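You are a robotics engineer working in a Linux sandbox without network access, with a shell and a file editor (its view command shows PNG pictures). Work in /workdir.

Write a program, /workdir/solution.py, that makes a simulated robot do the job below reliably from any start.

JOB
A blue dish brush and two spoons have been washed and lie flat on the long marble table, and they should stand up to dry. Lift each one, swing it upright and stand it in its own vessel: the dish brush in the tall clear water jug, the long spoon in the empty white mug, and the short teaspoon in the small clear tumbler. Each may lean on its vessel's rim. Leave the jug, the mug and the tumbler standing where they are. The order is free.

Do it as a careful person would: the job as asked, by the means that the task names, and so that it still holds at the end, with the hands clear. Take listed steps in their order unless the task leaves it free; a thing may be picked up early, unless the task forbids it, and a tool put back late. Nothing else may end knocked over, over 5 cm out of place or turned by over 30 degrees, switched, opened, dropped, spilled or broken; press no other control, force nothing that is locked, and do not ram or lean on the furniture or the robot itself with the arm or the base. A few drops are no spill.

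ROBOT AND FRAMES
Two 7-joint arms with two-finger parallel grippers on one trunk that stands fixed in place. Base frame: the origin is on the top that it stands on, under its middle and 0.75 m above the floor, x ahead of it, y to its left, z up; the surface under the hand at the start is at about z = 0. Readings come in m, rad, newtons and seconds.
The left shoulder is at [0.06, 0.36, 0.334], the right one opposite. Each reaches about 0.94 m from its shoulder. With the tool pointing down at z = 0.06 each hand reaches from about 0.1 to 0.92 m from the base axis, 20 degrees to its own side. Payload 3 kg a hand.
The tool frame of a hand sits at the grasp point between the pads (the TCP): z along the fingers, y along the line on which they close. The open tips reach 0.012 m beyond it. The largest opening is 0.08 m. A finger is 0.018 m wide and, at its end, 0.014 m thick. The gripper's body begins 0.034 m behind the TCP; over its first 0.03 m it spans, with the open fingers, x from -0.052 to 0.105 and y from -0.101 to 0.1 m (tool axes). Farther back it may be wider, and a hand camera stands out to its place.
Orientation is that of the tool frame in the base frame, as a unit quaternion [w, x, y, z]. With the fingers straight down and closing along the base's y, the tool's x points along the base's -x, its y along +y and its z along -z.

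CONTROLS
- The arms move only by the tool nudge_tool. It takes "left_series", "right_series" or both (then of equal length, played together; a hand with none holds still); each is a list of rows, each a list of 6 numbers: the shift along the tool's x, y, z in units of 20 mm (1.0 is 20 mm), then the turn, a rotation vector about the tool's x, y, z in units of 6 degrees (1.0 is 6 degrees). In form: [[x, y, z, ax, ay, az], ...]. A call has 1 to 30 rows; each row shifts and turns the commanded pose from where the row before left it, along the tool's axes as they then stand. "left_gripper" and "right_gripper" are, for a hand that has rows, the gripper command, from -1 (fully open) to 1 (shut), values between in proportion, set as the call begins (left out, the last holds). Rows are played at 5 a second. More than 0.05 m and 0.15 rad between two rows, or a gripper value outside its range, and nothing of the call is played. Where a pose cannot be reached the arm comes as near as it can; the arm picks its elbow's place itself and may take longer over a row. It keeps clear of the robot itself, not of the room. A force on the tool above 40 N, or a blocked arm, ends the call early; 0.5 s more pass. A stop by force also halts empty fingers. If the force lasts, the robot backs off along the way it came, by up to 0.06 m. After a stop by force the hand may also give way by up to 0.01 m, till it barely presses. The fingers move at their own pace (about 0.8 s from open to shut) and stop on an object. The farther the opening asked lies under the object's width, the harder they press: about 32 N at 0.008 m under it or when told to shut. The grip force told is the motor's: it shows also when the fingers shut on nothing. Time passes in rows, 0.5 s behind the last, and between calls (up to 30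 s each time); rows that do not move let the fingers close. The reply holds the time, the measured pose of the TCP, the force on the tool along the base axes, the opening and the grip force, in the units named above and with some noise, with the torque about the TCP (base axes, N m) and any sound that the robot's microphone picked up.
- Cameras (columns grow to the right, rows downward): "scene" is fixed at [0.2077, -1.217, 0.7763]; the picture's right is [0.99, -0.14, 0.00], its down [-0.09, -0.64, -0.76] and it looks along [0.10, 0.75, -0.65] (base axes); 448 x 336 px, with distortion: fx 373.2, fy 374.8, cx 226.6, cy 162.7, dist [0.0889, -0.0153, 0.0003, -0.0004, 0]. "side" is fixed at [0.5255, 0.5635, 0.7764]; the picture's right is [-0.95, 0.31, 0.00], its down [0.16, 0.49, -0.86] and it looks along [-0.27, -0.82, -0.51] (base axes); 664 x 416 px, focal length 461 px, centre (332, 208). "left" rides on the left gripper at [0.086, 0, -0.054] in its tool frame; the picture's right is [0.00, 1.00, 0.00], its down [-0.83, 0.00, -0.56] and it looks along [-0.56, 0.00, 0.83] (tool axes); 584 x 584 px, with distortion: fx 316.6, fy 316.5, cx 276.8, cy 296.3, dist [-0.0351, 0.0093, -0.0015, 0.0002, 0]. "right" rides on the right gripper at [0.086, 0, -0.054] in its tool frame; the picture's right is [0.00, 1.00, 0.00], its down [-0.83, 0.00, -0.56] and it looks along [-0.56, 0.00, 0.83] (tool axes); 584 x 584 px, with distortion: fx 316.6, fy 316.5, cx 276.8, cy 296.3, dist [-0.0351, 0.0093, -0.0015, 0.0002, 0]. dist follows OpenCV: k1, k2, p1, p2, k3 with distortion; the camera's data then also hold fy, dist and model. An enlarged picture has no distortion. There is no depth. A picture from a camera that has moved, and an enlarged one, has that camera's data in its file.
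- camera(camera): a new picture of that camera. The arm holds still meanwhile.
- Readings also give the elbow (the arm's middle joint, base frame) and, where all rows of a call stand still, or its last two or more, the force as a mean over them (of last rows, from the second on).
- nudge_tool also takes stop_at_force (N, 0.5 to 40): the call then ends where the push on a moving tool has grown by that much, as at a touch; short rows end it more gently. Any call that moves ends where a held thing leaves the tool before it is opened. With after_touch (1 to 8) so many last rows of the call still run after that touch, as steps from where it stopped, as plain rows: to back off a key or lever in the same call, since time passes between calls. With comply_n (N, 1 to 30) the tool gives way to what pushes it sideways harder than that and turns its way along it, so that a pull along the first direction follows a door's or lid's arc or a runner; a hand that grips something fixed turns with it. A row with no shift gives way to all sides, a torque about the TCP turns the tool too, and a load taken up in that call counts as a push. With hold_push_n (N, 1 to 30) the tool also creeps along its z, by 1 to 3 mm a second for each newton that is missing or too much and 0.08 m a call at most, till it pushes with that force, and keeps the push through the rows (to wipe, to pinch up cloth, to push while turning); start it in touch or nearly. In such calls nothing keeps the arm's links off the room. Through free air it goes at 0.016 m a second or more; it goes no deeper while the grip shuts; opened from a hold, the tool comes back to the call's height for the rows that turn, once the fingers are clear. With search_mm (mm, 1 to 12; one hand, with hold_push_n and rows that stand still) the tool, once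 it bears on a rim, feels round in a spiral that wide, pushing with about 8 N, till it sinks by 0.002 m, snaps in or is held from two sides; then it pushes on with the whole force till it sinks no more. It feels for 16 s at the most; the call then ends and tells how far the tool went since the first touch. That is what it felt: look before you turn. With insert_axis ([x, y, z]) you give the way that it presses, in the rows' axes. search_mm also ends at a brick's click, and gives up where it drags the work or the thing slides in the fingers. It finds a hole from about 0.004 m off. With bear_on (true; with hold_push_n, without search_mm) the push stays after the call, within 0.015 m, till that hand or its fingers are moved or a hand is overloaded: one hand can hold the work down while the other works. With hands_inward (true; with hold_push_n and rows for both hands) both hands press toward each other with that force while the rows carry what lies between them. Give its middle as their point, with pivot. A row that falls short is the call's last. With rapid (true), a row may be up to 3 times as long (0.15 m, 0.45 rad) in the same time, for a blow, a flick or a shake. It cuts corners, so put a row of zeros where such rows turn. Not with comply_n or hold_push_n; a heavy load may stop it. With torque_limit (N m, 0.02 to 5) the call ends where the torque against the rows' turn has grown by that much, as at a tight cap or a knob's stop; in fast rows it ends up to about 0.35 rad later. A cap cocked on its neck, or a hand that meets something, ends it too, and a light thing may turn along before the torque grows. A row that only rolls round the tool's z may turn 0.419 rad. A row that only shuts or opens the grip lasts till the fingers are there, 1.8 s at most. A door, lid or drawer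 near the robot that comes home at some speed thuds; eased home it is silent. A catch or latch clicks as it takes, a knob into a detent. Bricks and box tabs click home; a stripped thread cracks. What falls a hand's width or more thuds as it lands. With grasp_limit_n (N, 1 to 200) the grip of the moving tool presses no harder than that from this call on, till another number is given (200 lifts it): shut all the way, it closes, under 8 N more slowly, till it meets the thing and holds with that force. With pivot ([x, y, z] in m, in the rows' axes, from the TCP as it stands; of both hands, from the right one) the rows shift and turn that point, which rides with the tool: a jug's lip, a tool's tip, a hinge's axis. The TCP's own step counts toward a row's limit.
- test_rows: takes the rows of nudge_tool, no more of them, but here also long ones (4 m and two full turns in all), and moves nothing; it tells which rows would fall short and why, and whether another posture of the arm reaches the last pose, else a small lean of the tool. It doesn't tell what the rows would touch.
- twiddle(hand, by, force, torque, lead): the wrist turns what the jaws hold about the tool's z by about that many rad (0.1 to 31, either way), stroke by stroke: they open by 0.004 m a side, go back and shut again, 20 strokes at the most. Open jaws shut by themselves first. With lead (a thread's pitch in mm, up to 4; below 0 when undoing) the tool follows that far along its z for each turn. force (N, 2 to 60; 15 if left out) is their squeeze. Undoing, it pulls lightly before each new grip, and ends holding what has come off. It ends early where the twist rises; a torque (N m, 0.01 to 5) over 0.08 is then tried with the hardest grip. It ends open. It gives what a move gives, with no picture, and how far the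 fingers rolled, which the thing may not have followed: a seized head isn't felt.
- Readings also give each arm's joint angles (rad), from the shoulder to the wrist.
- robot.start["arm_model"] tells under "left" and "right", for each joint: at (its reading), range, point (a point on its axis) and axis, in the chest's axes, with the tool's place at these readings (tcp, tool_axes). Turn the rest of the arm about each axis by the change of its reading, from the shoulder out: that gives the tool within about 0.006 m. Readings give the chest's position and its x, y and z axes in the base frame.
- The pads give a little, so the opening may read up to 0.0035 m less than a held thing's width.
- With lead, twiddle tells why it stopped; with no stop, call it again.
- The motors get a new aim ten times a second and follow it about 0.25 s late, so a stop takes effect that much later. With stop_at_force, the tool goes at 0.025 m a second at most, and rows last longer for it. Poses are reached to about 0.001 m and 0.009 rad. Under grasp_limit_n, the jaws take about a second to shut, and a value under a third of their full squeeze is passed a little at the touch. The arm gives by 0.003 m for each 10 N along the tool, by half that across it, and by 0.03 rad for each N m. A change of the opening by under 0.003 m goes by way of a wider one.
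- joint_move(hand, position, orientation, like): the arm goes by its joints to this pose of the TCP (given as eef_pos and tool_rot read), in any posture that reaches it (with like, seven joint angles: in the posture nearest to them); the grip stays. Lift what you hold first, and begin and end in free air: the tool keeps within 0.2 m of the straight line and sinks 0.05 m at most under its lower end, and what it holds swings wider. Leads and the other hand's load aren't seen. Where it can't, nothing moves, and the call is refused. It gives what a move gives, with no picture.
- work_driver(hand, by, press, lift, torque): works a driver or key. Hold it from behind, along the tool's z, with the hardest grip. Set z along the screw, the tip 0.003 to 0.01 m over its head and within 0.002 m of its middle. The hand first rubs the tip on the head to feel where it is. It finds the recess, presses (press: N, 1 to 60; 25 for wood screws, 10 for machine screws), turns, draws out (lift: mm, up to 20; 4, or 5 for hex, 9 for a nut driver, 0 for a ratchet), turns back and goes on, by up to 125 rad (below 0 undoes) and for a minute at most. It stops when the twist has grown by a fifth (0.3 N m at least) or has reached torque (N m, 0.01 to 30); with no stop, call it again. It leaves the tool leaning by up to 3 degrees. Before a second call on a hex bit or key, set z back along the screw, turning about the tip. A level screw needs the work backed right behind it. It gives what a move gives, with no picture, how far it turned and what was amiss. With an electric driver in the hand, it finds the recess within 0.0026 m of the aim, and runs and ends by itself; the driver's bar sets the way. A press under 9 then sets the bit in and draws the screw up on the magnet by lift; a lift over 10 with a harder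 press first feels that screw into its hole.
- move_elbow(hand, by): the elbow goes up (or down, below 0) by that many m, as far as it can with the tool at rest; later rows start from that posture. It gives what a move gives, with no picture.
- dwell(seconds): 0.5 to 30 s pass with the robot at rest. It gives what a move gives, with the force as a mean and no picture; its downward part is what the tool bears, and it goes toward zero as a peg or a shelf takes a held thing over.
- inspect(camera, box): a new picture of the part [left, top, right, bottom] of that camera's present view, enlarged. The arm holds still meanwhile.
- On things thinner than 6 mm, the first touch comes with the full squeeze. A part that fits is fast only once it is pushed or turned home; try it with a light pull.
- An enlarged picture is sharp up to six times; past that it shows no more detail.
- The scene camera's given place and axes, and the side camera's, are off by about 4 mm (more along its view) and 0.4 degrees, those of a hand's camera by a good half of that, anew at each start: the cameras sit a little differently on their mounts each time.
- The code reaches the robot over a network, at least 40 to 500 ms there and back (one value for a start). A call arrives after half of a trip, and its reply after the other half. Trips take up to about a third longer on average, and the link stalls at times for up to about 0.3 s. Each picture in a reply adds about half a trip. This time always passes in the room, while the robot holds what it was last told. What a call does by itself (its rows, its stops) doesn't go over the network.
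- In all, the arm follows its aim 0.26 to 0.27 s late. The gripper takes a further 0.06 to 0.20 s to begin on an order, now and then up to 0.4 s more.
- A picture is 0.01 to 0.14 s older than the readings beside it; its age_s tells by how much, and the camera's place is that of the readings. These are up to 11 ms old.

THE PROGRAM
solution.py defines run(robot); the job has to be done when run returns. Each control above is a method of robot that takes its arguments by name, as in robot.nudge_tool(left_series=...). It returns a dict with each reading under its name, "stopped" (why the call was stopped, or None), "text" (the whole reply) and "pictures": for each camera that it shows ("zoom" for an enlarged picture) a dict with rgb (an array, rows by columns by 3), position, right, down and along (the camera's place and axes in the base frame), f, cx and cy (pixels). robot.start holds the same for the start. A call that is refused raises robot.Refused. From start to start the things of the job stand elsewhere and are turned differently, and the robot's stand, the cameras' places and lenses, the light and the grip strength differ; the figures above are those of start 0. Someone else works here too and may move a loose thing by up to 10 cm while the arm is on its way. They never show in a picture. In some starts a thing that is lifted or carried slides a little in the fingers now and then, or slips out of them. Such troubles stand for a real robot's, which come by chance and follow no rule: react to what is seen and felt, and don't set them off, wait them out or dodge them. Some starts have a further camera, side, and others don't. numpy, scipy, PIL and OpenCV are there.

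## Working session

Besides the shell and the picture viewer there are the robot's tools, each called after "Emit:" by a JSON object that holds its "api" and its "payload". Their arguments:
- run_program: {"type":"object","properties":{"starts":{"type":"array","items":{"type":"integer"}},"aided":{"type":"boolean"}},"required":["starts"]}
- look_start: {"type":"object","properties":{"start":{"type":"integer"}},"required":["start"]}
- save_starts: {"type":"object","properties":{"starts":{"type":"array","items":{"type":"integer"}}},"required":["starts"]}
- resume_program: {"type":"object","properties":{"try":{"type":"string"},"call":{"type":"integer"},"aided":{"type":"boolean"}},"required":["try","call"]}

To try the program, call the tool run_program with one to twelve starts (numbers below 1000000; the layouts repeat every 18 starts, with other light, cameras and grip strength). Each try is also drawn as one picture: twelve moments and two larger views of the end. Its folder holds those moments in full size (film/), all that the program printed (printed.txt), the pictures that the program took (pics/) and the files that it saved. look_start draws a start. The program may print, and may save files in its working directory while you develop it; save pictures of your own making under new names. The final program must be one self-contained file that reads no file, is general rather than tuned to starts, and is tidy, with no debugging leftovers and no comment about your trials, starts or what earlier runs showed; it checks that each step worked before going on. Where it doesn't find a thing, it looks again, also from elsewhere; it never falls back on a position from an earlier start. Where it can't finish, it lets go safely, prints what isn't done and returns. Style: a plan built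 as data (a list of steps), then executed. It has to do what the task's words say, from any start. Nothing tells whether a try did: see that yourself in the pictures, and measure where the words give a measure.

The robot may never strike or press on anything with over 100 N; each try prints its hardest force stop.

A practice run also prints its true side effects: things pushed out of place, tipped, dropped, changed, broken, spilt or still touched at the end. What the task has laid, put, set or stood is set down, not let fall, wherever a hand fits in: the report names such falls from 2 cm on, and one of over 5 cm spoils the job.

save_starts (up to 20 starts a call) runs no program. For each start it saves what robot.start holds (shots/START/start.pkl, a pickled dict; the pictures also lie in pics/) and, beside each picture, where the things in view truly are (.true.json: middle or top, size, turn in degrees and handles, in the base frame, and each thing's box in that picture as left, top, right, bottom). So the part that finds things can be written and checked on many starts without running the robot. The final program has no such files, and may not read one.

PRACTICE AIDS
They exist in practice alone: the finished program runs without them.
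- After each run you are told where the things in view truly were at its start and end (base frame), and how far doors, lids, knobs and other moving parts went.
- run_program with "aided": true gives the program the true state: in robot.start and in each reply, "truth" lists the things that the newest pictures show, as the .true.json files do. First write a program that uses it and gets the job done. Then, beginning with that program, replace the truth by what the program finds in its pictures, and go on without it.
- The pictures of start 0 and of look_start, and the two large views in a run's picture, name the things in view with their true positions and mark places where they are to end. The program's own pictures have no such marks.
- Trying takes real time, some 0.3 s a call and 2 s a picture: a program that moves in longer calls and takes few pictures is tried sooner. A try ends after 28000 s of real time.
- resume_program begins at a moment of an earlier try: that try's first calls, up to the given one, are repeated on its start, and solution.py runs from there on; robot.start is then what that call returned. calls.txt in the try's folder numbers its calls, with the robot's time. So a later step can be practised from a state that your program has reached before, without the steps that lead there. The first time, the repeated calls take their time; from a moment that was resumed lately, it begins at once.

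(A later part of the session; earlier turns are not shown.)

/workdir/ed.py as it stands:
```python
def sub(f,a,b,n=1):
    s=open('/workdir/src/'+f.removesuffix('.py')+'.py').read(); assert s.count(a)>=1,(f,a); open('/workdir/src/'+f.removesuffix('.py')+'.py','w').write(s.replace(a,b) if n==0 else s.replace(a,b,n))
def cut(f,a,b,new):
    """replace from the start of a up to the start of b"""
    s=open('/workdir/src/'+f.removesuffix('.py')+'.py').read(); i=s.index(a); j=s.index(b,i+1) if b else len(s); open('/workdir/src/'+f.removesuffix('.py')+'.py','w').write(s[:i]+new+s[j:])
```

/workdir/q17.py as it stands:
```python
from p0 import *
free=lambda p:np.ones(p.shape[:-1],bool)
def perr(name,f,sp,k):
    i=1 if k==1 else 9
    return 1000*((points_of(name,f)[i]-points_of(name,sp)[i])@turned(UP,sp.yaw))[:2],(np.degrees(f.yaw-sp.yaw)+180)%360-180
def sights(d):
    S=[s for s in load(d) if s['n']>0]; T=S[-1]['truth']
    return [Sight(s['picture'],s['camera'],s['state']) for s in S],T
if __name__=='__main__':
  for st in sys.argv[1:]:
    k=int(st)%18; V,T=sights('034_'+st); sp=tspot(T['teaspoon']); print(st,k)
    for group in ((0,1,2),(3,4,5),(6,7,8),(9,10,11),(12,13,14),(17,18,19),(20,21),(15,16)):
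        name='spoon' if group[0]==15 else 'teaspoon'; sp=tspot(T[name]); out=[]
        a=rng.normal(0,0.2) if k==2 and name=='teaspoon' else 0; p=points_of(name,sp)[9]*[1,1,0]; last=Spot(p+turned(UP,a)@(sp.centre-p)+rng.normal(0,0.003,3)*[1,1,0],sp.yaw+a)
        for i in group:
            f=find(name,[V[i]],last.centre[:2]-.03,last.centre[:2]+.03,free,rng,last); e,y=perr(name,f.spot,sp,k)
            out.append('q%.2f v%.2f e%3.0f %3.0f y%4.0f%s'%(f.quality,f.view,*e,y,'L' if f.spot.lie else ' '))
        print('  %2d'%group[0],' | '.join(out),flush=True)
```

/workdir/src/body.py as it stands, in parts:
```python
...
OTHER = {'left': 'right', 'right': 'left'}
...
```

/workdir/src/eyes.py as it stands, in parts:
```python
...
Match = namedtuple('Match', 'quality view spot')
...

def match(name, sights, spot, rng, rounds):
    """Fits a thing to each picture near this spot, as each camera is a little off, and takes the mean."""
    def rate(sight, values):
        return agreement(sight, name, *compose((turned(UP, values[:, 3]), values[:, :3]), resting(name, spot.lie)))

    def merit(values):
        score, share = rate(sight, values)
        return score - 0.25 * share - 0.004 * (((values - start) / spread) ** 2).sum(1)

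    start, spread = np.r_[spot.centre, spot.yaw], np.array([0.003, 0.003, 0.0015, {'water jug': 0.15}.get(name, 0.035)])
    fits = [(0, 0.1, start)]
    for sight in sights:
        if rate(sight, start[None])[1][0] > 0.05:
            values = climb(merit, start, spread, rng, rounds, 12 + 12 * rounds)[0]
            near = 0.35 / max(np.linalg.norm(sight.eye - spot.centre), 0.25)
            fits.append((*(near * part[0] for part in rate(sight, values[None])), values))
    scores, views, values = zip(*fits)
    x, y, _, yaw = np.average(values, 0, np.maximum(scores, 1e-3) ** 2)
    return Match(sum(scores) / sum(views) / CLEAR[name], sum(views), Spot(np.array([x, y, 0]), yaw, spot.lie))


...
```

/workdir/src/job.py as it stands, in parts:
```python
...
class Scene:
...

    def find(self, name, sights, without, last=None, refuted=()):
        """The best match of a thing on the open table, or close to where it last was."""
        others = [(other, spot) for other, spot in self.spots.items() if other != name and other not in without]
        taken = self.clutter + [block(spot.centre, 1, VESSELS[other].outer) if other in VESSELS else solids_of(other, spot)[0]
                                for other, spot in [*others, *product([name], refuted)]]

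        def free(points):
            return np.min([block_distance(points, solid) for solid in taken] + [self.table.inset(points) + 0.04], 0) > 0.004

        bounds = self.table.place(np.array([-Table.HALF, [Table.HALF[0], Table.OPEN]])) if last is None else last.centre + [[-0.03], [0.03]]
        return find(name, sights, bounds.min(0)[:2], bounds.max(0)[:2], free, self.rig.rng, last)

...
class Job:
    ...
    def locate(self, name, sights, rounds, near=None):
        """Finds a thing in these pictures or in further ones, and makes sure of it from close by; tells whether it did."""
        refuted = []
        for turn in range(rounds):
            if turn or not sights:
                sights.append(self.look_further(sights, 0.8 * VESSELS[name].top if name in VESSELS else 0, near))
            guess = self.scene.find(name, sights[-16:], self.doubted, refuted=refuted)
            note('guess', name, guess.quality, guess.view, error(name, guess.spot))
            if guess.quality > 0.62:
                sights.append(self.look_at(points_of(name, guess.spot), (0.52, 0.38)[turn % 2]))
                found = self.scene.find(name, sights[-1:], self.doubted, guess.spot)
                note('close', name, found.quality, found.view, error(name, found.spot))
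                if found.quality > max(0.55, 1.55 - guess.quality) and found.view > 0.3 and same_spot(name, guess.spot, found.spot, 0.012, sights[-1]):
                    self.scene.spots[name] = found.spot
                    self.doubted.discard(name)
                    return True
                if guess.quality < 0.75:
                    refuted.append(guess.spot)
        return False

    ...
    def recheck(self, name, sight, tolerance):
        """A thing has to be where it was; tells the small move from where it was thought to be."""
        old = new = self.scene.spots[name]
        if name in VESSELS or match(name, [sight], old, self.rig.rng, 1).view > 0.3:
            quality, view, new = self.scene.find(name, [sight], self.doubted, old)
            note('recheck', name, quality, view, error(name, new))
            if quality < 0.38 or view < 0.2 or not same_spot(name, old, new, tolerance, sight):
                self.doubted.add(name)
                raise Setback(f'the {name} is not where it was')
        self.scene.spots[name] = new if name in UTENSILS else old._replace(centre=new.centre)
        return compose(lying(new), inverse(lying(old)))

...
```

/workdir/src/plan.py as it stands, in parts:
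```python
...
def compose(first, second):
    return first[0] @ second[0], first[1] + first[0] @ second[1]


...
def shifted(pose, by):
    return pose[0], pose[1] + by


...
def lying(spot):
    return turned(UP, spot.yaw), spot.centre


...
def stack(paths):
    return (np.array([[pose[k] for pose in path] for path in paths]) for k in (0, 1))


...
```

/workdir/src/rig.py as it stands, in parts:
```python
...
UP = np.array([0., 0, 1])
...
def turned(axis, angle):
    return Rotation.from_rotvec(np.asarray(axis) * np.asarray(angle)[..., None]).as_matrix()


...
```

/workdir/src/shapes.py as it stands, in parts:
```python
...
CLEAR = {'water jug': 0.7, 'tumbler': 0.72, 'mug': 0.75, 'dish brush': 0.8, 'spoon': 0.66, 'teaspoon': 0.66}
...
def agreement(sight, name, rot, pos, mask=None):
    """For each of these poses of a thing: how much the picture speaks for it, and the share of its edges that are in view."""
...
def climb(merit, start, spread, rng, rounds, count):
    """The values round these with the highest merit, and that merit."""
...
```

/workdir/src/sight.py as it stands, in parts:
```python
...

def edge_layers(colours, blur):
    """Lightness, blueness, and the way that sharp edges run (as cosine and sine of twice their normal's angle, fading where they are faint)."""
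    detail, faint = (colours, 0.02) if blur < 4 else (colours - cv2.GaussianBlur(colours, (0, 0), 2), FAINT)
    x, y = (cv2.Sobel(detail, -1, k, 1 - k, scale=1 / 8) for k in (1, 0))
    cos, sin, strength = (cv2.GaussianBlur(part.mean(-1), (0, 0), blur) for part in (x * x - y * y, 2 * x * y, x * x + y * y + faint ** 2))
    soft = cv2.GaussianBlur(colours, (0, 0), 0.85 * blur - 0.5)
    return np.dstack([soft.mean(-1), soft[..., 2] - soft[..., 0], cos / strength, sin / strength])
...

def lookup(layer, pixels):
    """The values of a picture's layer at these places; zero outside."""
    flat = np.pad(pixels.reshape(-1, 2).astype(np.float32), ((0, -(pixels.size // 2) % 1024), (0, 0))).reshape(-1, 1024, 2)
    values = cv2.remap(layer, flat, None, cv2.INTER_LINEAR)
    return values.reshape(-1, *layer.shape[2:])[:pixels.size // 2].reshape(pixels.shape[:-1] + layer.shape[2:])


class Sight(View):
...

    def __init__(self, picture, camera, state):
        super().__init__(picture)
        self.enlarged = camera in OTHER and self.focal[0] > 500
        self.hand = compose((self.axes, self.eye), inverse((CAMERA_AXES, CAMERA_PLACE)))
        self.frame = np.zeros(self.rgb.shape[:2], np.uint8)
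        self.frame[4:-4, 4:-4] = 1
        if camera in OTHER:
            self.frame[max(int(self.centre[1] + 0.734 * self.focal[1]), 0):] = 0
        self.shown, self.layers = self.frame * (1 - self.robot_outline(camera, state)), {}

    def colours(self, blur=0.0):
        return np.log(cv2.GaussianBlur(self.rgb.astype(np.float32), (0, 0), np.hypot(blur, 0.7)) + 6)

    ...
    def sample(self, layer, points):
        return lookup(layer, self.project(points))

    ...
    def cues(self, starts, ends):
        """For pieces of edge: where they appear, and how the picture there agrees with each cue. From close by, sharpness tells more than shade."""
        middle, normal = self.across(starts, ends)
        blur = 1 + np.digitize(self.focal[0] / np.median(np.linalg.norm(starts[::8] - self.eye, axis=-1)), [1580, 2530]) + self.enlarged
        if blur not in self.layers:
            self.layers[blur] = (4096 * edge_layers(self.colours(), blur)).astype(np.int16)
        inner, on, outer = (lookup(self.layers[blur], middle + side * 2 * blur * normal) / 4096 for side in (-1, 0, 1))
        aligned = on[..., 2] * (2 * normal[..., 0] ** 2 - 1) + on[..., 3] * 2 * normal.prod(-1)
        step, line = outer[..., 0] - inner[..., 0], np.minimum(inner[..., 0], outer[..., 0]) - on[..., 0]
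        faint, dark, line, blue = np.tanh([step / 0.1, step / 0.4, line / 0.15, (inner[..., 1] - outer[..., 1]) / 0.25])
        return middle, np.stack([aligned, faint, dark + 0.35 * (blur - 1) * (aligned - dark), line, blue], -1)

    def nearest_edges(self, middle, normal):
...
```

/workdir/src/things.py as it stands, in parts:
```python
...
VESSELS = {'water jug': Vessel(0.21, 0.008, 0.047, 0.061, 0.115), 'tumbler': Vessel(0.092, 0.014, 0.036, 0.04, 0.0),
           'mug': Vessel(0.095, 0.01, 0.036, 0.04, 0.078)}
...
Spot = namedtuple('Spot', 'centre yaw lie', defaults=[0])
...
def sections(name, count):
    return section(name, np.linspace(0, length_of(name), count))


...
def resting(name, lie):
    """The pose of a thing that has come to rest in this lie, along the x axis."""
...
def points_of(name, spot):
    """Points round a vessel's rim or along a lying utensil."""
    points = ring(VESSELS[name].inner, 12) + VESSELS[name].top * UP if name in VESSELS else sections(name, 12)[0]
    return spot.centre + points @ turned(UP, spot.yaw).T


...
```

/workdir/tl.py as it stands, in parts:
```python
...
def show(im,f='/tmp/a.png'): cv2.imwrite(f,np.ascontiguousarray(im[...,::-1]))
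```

```bash
cd /workdir; export OMP_NUM_THREADS=1; python3 - <<'E'
from ed import *
cut('sight','def edge_layers','def lookup','''def edge_layers(colours, blur, sharp=False):
    """Lightness, blueness, and the way that edges run (as cosine and sine of twice their normal's angle, fading where they are faint).
    If only sharp ones are to count, shadows and the marble's veins drop out."""
    detail, faint = (colours - cv2.GaussianBlur(colours, (0, 0), 2), 0.007) if sharp else (colours, 0.02)
    x, y = (cv2.Sobel(detail, -1, k, 1 - k, scale=1 / 8) for k in (1, 0))
    cos, sin, strength = (cv2.GaussianBlur(part.mean(-1), (0, 0), blur) for part in (x * x - y * y, 2 * x * y, x * x + y * y + faint ** 2))
    soft = cv2.GaussianBlur(colours, (0, 0), 0.85 * blur - 0.5)
    return np.dstack([soft.mean(-1), soft[..., 2] - soft[..., 0], cos / strength, sin / strength])


''')
sub('sight',"def __init__(self, picture, camera, state):","def __init__(self, picture, camera, state, enlarged=False):")
sub('sight',"self.enlarged = camera in OTHER and self.focal[0] > 500","self.enlarged = enlarged")
sub('sight',"""        blur = 1 + np.digitize(self.focal[0] / np.median(np.linalg.norm(starts[::8] - self.eye, axis=-1)), [1580, 2530]) + self.enlarged
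""","""        scale = self.focal[0] / np.median(np.linalg.norm(starts[::8] - self.eye, axis=-1))
        blur = round(scale / 900) if self.enlarged else 1 + np.digitize(scale, [1580, 2530])
""")
sub('sight',"edge_layers(self.colours(), blur))","edge_layers(self.colours(), blur, self.enlarged))")
sub('sight',"""        return middle, np.stack([aligned, faint, dark + 0.35 * (blur - 1) * (aligned - dark), line, blue], -1)
""","""        dark = aligned if self.enlarged else dark + 0.35 * (blur - 1) * (aligned - dark)
        return middle, np.stack([aligned, faint, dark, line, blue], -1)
""")
cut('eyes','def match(','def find(','''def shown_part(name, spot, sights):
    """The middle of what these pictures show of a utensil, in its own frame, and the share of it that they show."""
    if name in VESSELS or not sights:
        return np.zeros(3), 1
    shown = np.max([sight.sample(sight.shown, points_of(name, spot)) for sight in sights], 0) + 0.01
    return np.average(sections(name, 12)[0], 0, shown) * [1, 0, 0], max(shown.mean(), 0.25)


def match(name, sights, spot, rng, rounds):
    """Fits a thing to each picture near this spot, as each camera is a little off, and takes the mean."""
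    def rate(sight, values):
        return agreement(sight, name, *compose((turned(UP, values[:, 3]), values[:, :3]), shifted(resting(name, spot.lie), -middle)))

    def merit(values):
        score, share = rate(sight, values)
        return score - 0.25 * share - 0.004 * (((values - start) / spread) ** 2).sum(1)

    middle, part = shown_part(name, spot, sights)
    start = np.r_[spot.centre + lying(spot)[0] @ middle, spot.yaw]
    spread, fits = np.array([0.003, 0.003, 0.0015, {'water jug': 0.15}.get(name, 0.035 / part)]), [(0, 0.1, start)]
    for sight in sights:
        if rate(sight, start[None])[1][0] > 0.05:
            values = climb(merit, start, spread, rng, rounds, (12 + 12 * rounds) * (3 if sight.enlarged else 1))[0]
            near = 0.35 / max(np.linalg.norm(sight.eye - spot.centre), 0.25)
            fits.append((*(near * rating[0] for rating in rate(sight, values[None])), values))
    scores, views, values = zip(*fits)
    x, y, _, yaw = np.average(values, 0, np.maximum(scores, 1e-3) ** 2)
    return Match(sum(scores) / sum(views) / CLEAR[name], sum(views), Spot([x, y, 0] - turned(UP, yaw) @ middle, yaw, spot.lie))


def same_spot(name, first, second, tolerance, sights=()):
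    """Whether two spots of a thing agree, as far as these pictures show it."""
    middle, part = shown_part(name, second, sights)
    moved = np.linalg.norm(first.centre - second.centre + (lying(first)[0] - lying(second)[0]) @ middle)
    return moved < tolerance and (name in VESSELS or np.cos(first.yaw - second.yaw) > np.cos(0.175 / part))


''')
sub('job','0.012, sights[-1]):','0.012, sights[-1:]):')
sub('job','tolerance, sight):\n                self.doubted','tolerance, [sight]):\n                self.doubted')
E
sed -i "s/Sight(s\['picture'\],s\['camera'\],s\['state'\]) for s in S\],T/Sight(s['picture'],s['camera'],s['state'],s['picture']['f']>400) for s in S],T/" q17.py
(python3 q17.py 200 218 207 163 > /tmp/o1.txt &); time python3 q17.py 182 146 117 181 > /tmp/o2.txt; sleep 5; cat /tmp/o1.txt /tmp/o2.txt
```

```text
200 2
   0 q0.85 v0.78 e 15   3 y -27  | q0.76 v0.78 e  4   3 y   1  | q0.88 v0.78 e  4   4 y   1 
   3 q0.69 v0.38 e-101  25 y 173  | q0.55 v0.72 e -0   1 y  -1  | q0.61 v0.57 e -1   1 y  -2 
   6 q0.76 v0.34 e  7  -9 y  18  | q0.61 v0.42 e  1  -7 y  -4  | q0.65 v0.42 e  2  -7 y  -5 
   9 q0.91 v0.49 e  8  -0 y -10  | q0.70 v0.90 e  1   3 y  -5  | q0.74 v0.90 e  0   3 y  -5 
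  12 q0.82 v0.48 e 11  -2 y  -9  | q0.74 v0.82 e  6  -5 y   1  | q0.78 v0.82 e  6  -5 y  -1 
  17 q0.94 v0.39 e-62 -71 y-138  | q0.70 v0.73 e -3   4 y   5  | q0.72 v0.73 e -4   3 y   2 
  20 q0.54 v0.33 e -3   1 y  -1  | q0.77 v0.70 e -1  -1 y   1 
  15 q0.67 v1.25 e  5   2 y  -0  | q1.18 v1.25 e  8   0 y  -0 
218 2
   0 q0.99 v0.39 e  5  -2 y  -6  | q0.79 v0.78 e  0  -0 y  -3  | q0.81 v0.78 e -0   0 y  -3 
   3 q0.71 v0.38 e-99  22 y 174  | q0.61 v0.67 e  3  -1 y   0  | q0.59 v0.72 e  2  -0 y   2 
   6 q0.64 v0.35 e  6   0 y  17  | q0.74 v0.65 e  1   2 y  -1  | q0.77 v0.65 e  1   3 y   1 
   9 q0.95 v0.44 e  5  -4 y -11  | q0.85 v0.90 e -1   0 y  -1  | q0.82 v0.90 e -1   0 y  -1 
  12 q0.85 v0.42 e  3   2 y  10  | q0.78 v0.87 e  0   3 y  -1  | q0.85 v0.87 e  1   3 y  -0 
  17 q0.75 v0.41 e  8  -6 y -22  | q0.69 v0.79 e  1   0 y   1  | q0.73 v0.79 e  1   0 y   0 
  20 q0.66 v0.26 e 20 -21 y -38  | q0.81 v0.70 e  0   0 y  -0 
  15 q0.77 v1.25 e -3  -1 y  -1  | q1.18 v1.26 e -1   1 y  -0 
207 9
   0 q0.41 v0.78 e -0  -0 y  -2  | q0.75 v0.92 e  0  -0 y   0  | q0.77 v0.87 e  0   0 y  -1 
   3 q0.79 v0.90 e  0   1 y  -2  | q0.71 v1.01 e -2   1 y   1  | q0.70 v0.96 e -2   1 y   1 
   6 q0.70 v0.65 e  1   1 y   2  | q0.78 v0.77 e -2   0 y   0  | q0.73 v0.73 e -1   0 y  -1 
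   9 q0.98 v0.85 e  1  -0 y   1  | q0.93 v1.01 e -0  -0 y   1  | q0.97 v0.96 e -2   1 y   1 
  12 q1.00 v0.81 e  3  -1 y  -2  | q0.86 v0.90 e -1   0 y   2  | q0.87 v0.85 e -1   0 y   0 
  17 q0.58 v0.85 e  2   4 y   8  | q0.88 v1.01 e -0  -0 y   1  | q0.88 v0.96 e  0  -1 y   1 
  20 q0.76 v0.85 e  1   0 y   1  | q0.69 v0.90 e -0   1 y   1 
  15 q0.99 v1.33 e -3   2 y   1  | q1.22 v1.33 e  0   0 y   1 
163 1
   0 q0.69 v0.48 e -2   1 y  -1  | q0.59 v1.08 e  0   2 y  -0  | q0.60 v0.59 e -2   3 y  -2 
   3 q1.12 v0.51 e -0   0 y   1  | q0.82 v1.11 e -1   0 y  -1  | q0.80 v0.70 e -2   0 y  -1 
   6 q0.60 v0.50 e -2   1 y  -2  | q0.65 v1.24 e -1   2 y  -1  | q0.72 v0.56 e  1   3 y  -1 
   9 q1.10 v0.52 e -1   1 y   1  | q0.80 v1.13 e -2   2 y  -0  | q0.80 v0.76 e -2   2 y   0 
  12 q1.02 v0.46 e -3   1 y  -1  | q0.64 v1.25 e -1   1 y  -0  | q0.77 v0.63 e -2   1 y   1 
  17 q0.76 v0.49 e -2   1 y  -1  | q0.64 v1.06 e -0   1 y  -1  | q0.65 v0.64 e -0   1 y  -2 
  20 q0.86 v0.54 e -2   0 y  -4  | q0.69 v0.64 e -2   1 y  -1 
  15 q1.15 v1.11 e -2   0 y  -0  | q1.11 v1.11 e -2   1 y   0 
182 2
   0 q0.70 v0.35 e  4  -0 y   7  | q0.69 v0.69 e  0   4 y   1  | q0.68 v0.69 e -0   4 y   0 
   3 q0.59 v0.44 e  3   4 y  -6  | q0.70 v0.85 e  1  -2 y  -6  | q0.71 v0.85 e  1  -1 y  -7 
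   6 q0.55 v0.31 e -0   5 y -13  | q0.61 v0.65 e -1  -1 y  -5  | q0.69 v0.65 e -0  -1 y  -1 
   9 q0.48 v0.54 e  5   6 y  20  | q0.75 v0.90 e -2   4 y  -3  | q0.78 v0.90 e -2   4 y   1 
  12 q0.90 v0.43 e  6   3 y  -6  | q0.73 v0.84 e  3  -0 y  -0  | q0.74 v0.84 e  3  -0 y  -1 
  17 q0.86 v0.40 e  7  -3 y -24  | q0.84 v0.79 e -3   4 y   0  | q0.92 v0.78 e -1   2 y  -0 
  20 q0.57 v0.20 e -2   1 y -12  | q0.86 v0.80 e -2   3 y   0 
  15 q0.94 v1.25 e  0   1 y   1  | q1.13 v1.26 e  3  -1 y  -0 
146 2
   0 q0.65 v0.39 e  1   5 y -10  | q0.55 v0.65 e  1  -1 y   2  | q0.63 v0.65 e  1  -1 y   2 
   3 q0.98 v0.44 e  1   1 y  -2  | q0.96 v0.44 e  2   0 y   4  | q0.99 v0.90 e  4  -1 y  -1 
   6 q0.96 v0.34 e  8  -3 y  -8  | q0.76 v0.69 e  2   0 y   0  | q0.86 v0.68 e  2   0 y   0 
   9 q1.01 v0.44 e  7  -3 y -11  | q0.90 v0.90 e  2   0 y   0  | q0.94 v0.90 e  2   0 y   1 
  12 q0.93 v0.38 e  4  -1 y  -0  | q0.92 v0.77 e  1   2 y   0  | q0.89 v0.77 e  1   3 y   1 
  17 q0.90 v0.40 e  8  -4 y -15  | q0.85 v0.78 e  2   1 y   1  | q0.93 v0.78 e  2   1 y  -0 
  20 q0.75 v0.36 e 22 -17 y -32  | q0.80 v0.75 e  2   2 y  -1 
  15 q1.06 v1.17 e -0   2 y   1  | q1.21 v1.17 e  2  -1 y   0 
117 9
   0 q0.50 v0.72 e  2   1 y  -4  | q0.62 v0.79 e  1  -3 y  -1  | q0.71 v0.75 e  1  -2 y   2 
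   3 q0.45 v0.90 e  2   5 y   5  | q0.65 v1.01 e  3  -2 y   0  | q0.70 v0.96 e  1  -2 y  -2 
   6 q0.58 v0.62 e-32  11 y 113  | q0.73 v0.83 e  1  -1 y   1  | q0.71 v0.83 e  2  -1 y   1 
   9 q0.37 v0.89 e  7   1 y   1  | q0.58 v0.99 e  1  -0 y   2  | q0.65 v0.94 e  2  -1 y  -0 
  12 q0.40 v0.72 e -0   2 y   1  | q0.74 v0.86 e  2  -1 y   1  | q0.79 v0.86 e  3  -1 y   0 
  17 q0.51 v0.85 e  5   1 y   8  | q0.78 v1.01 e  2  -2 y  -0  | q0.83 v0.96 e  2  -2 y  -1 
  20 q0.54 v0.80 e  3  -1 y   2  | q0.62 v0.96 e  1  -2 y  -1 
  15 q0.99 v1.19 e -0  -3 y  -0  | q1.06 v1.19 e  3  -0 y   1 
181 1
   0 q0.54 v0.44 e  4  -6 y   2  | q0.57 v1.17 e -0  -3 y  -1  | q0.56 v0.52 e -0  -3 y   0 
   3 q0.94 v0.54 e  1   0 y  -3  | q0.72 v1.19 e  2   1 y  -1  | q0.84 v0.70 e  3   1 y  -1 
   6 q1.03 v0.47 e  1  -0 y   1  | q0.68 v1.10 e  2   0 y  -0  | q0.72 v0.56 e  1   0 y   1 
   9 q0.73 v0.49 e  1  -2 y   1  | q0.72 v1.50 e  3  -1 y  -1  | q0.72 v0.59 e  3  -2 y  -2 
  12 q0.73 v0.55 e  3  -1 y  -2  | q0.61 v1.45 e  4  -2 y  -1  | q0.52 v0.57 e  3  -3 y   2 
  17 q0.75 v0.54 e  1  -4 y  -3  | q0.61 v1.01 e  0  -3 y  -1  | q0.70 v0.59 e  2  -3 y  -1 
  20 q0.71 v0.49 e  1  -3 y  -4  | q0.77 v0.59 e  3  -3 y  -1 
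  15 q1.15 v1.21 e  2  -5 y  -1  | q1.04 v1.20 e  2  -5 y   0 
real	0m28.857s
user	0m27.628s
sys	0m0.462s
```

```bash
cd /workdir && ls && wc -l src/*
```

```text
an10.py
an11.py
an12.py
an13.py
an14.py
an15.py
an16.py
an17.py
an18.py
an19.py
an20.py
an21.py
an22.py
an23.py
an24.py
an25.py
an26.py
an27.py
an28.py
an29.py
an30.py
an31.py
an32.py
an33.py
an34.py
an4.py
an5.py
an6.py
an7.py
an8.py
an9.py
bound.pkl
bound2.pkl
bound3.pkl
build.sh
data
draw.py
ds.py
e1.py
ed.py
errs.py
final.py
fromlog.py
keep.sh
lay.py
mock.py
nt.sh
p0.py
p1.py
p10.py
p11.py
p12.py
p13.py
p13b.py
p14.py
p15.py
p15b.py
p16.py
p17.py
p17b.py
p18.py
p19.py
p2.py
p20.py
p21.py
p22.py
p22b.py
p23.py
p24.py
p25.py
p26.py
p27.py
p28.py
p29.py
p3.py
p30.py
p31.py
p32.py
p33.py
p34.py
p35.py
p35b.py
p4.py
p5.py
p6.py
p7.py
p8.py
p9.py
pics
q1.py
q10.py
q11.py
q12.py
q13.py
q14.py
q15.py
q16.py
q17.py
q18.py
q19.py
q2.py
q3.py
q4.py
q5.py
q6.py
q7.py
q8.py
q9.py
rl.py
runs
shots
solution.py
src
src_v1
src_v2
src_v3
src_v4
src_v5
src_v6
src_v7
src_v8
start0
tl.py
v1.py
v2.py
v3.py
   206 src/body.py
    29 src/cam.py
    43 src/dev.py
    27 src/exp1.py
    19 src/exp10.py
    13 src/exp11.py
    41 src/exp12.py
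    39 src/exp13.py
    27 src/exp14.py
    26 src/exp15.py
    16 src/exp2.py
    16 src/exp3.py
    80 src/exp4.py
    18 src/exp5.py
    26 src/exp6.py
    25 src/exp7.py
    46 src/exp8.py
    17 src/exp9.py
    40 src/expb.py
    30 src/expc.py
    51 src/expp.py
    17 src/expu.py
   166 src/eyes.py
    23 src/eyes_truth.py
     6 src/head.py
   621 src/job.py
   102 src/kin.py
    48 src/main.py
   250 src/plan.py
   138 src/rig.py
    27 src/room.py
    59 src/shapes.py
   162 src/sight.py
    84 src/things.py
  2538 total
```

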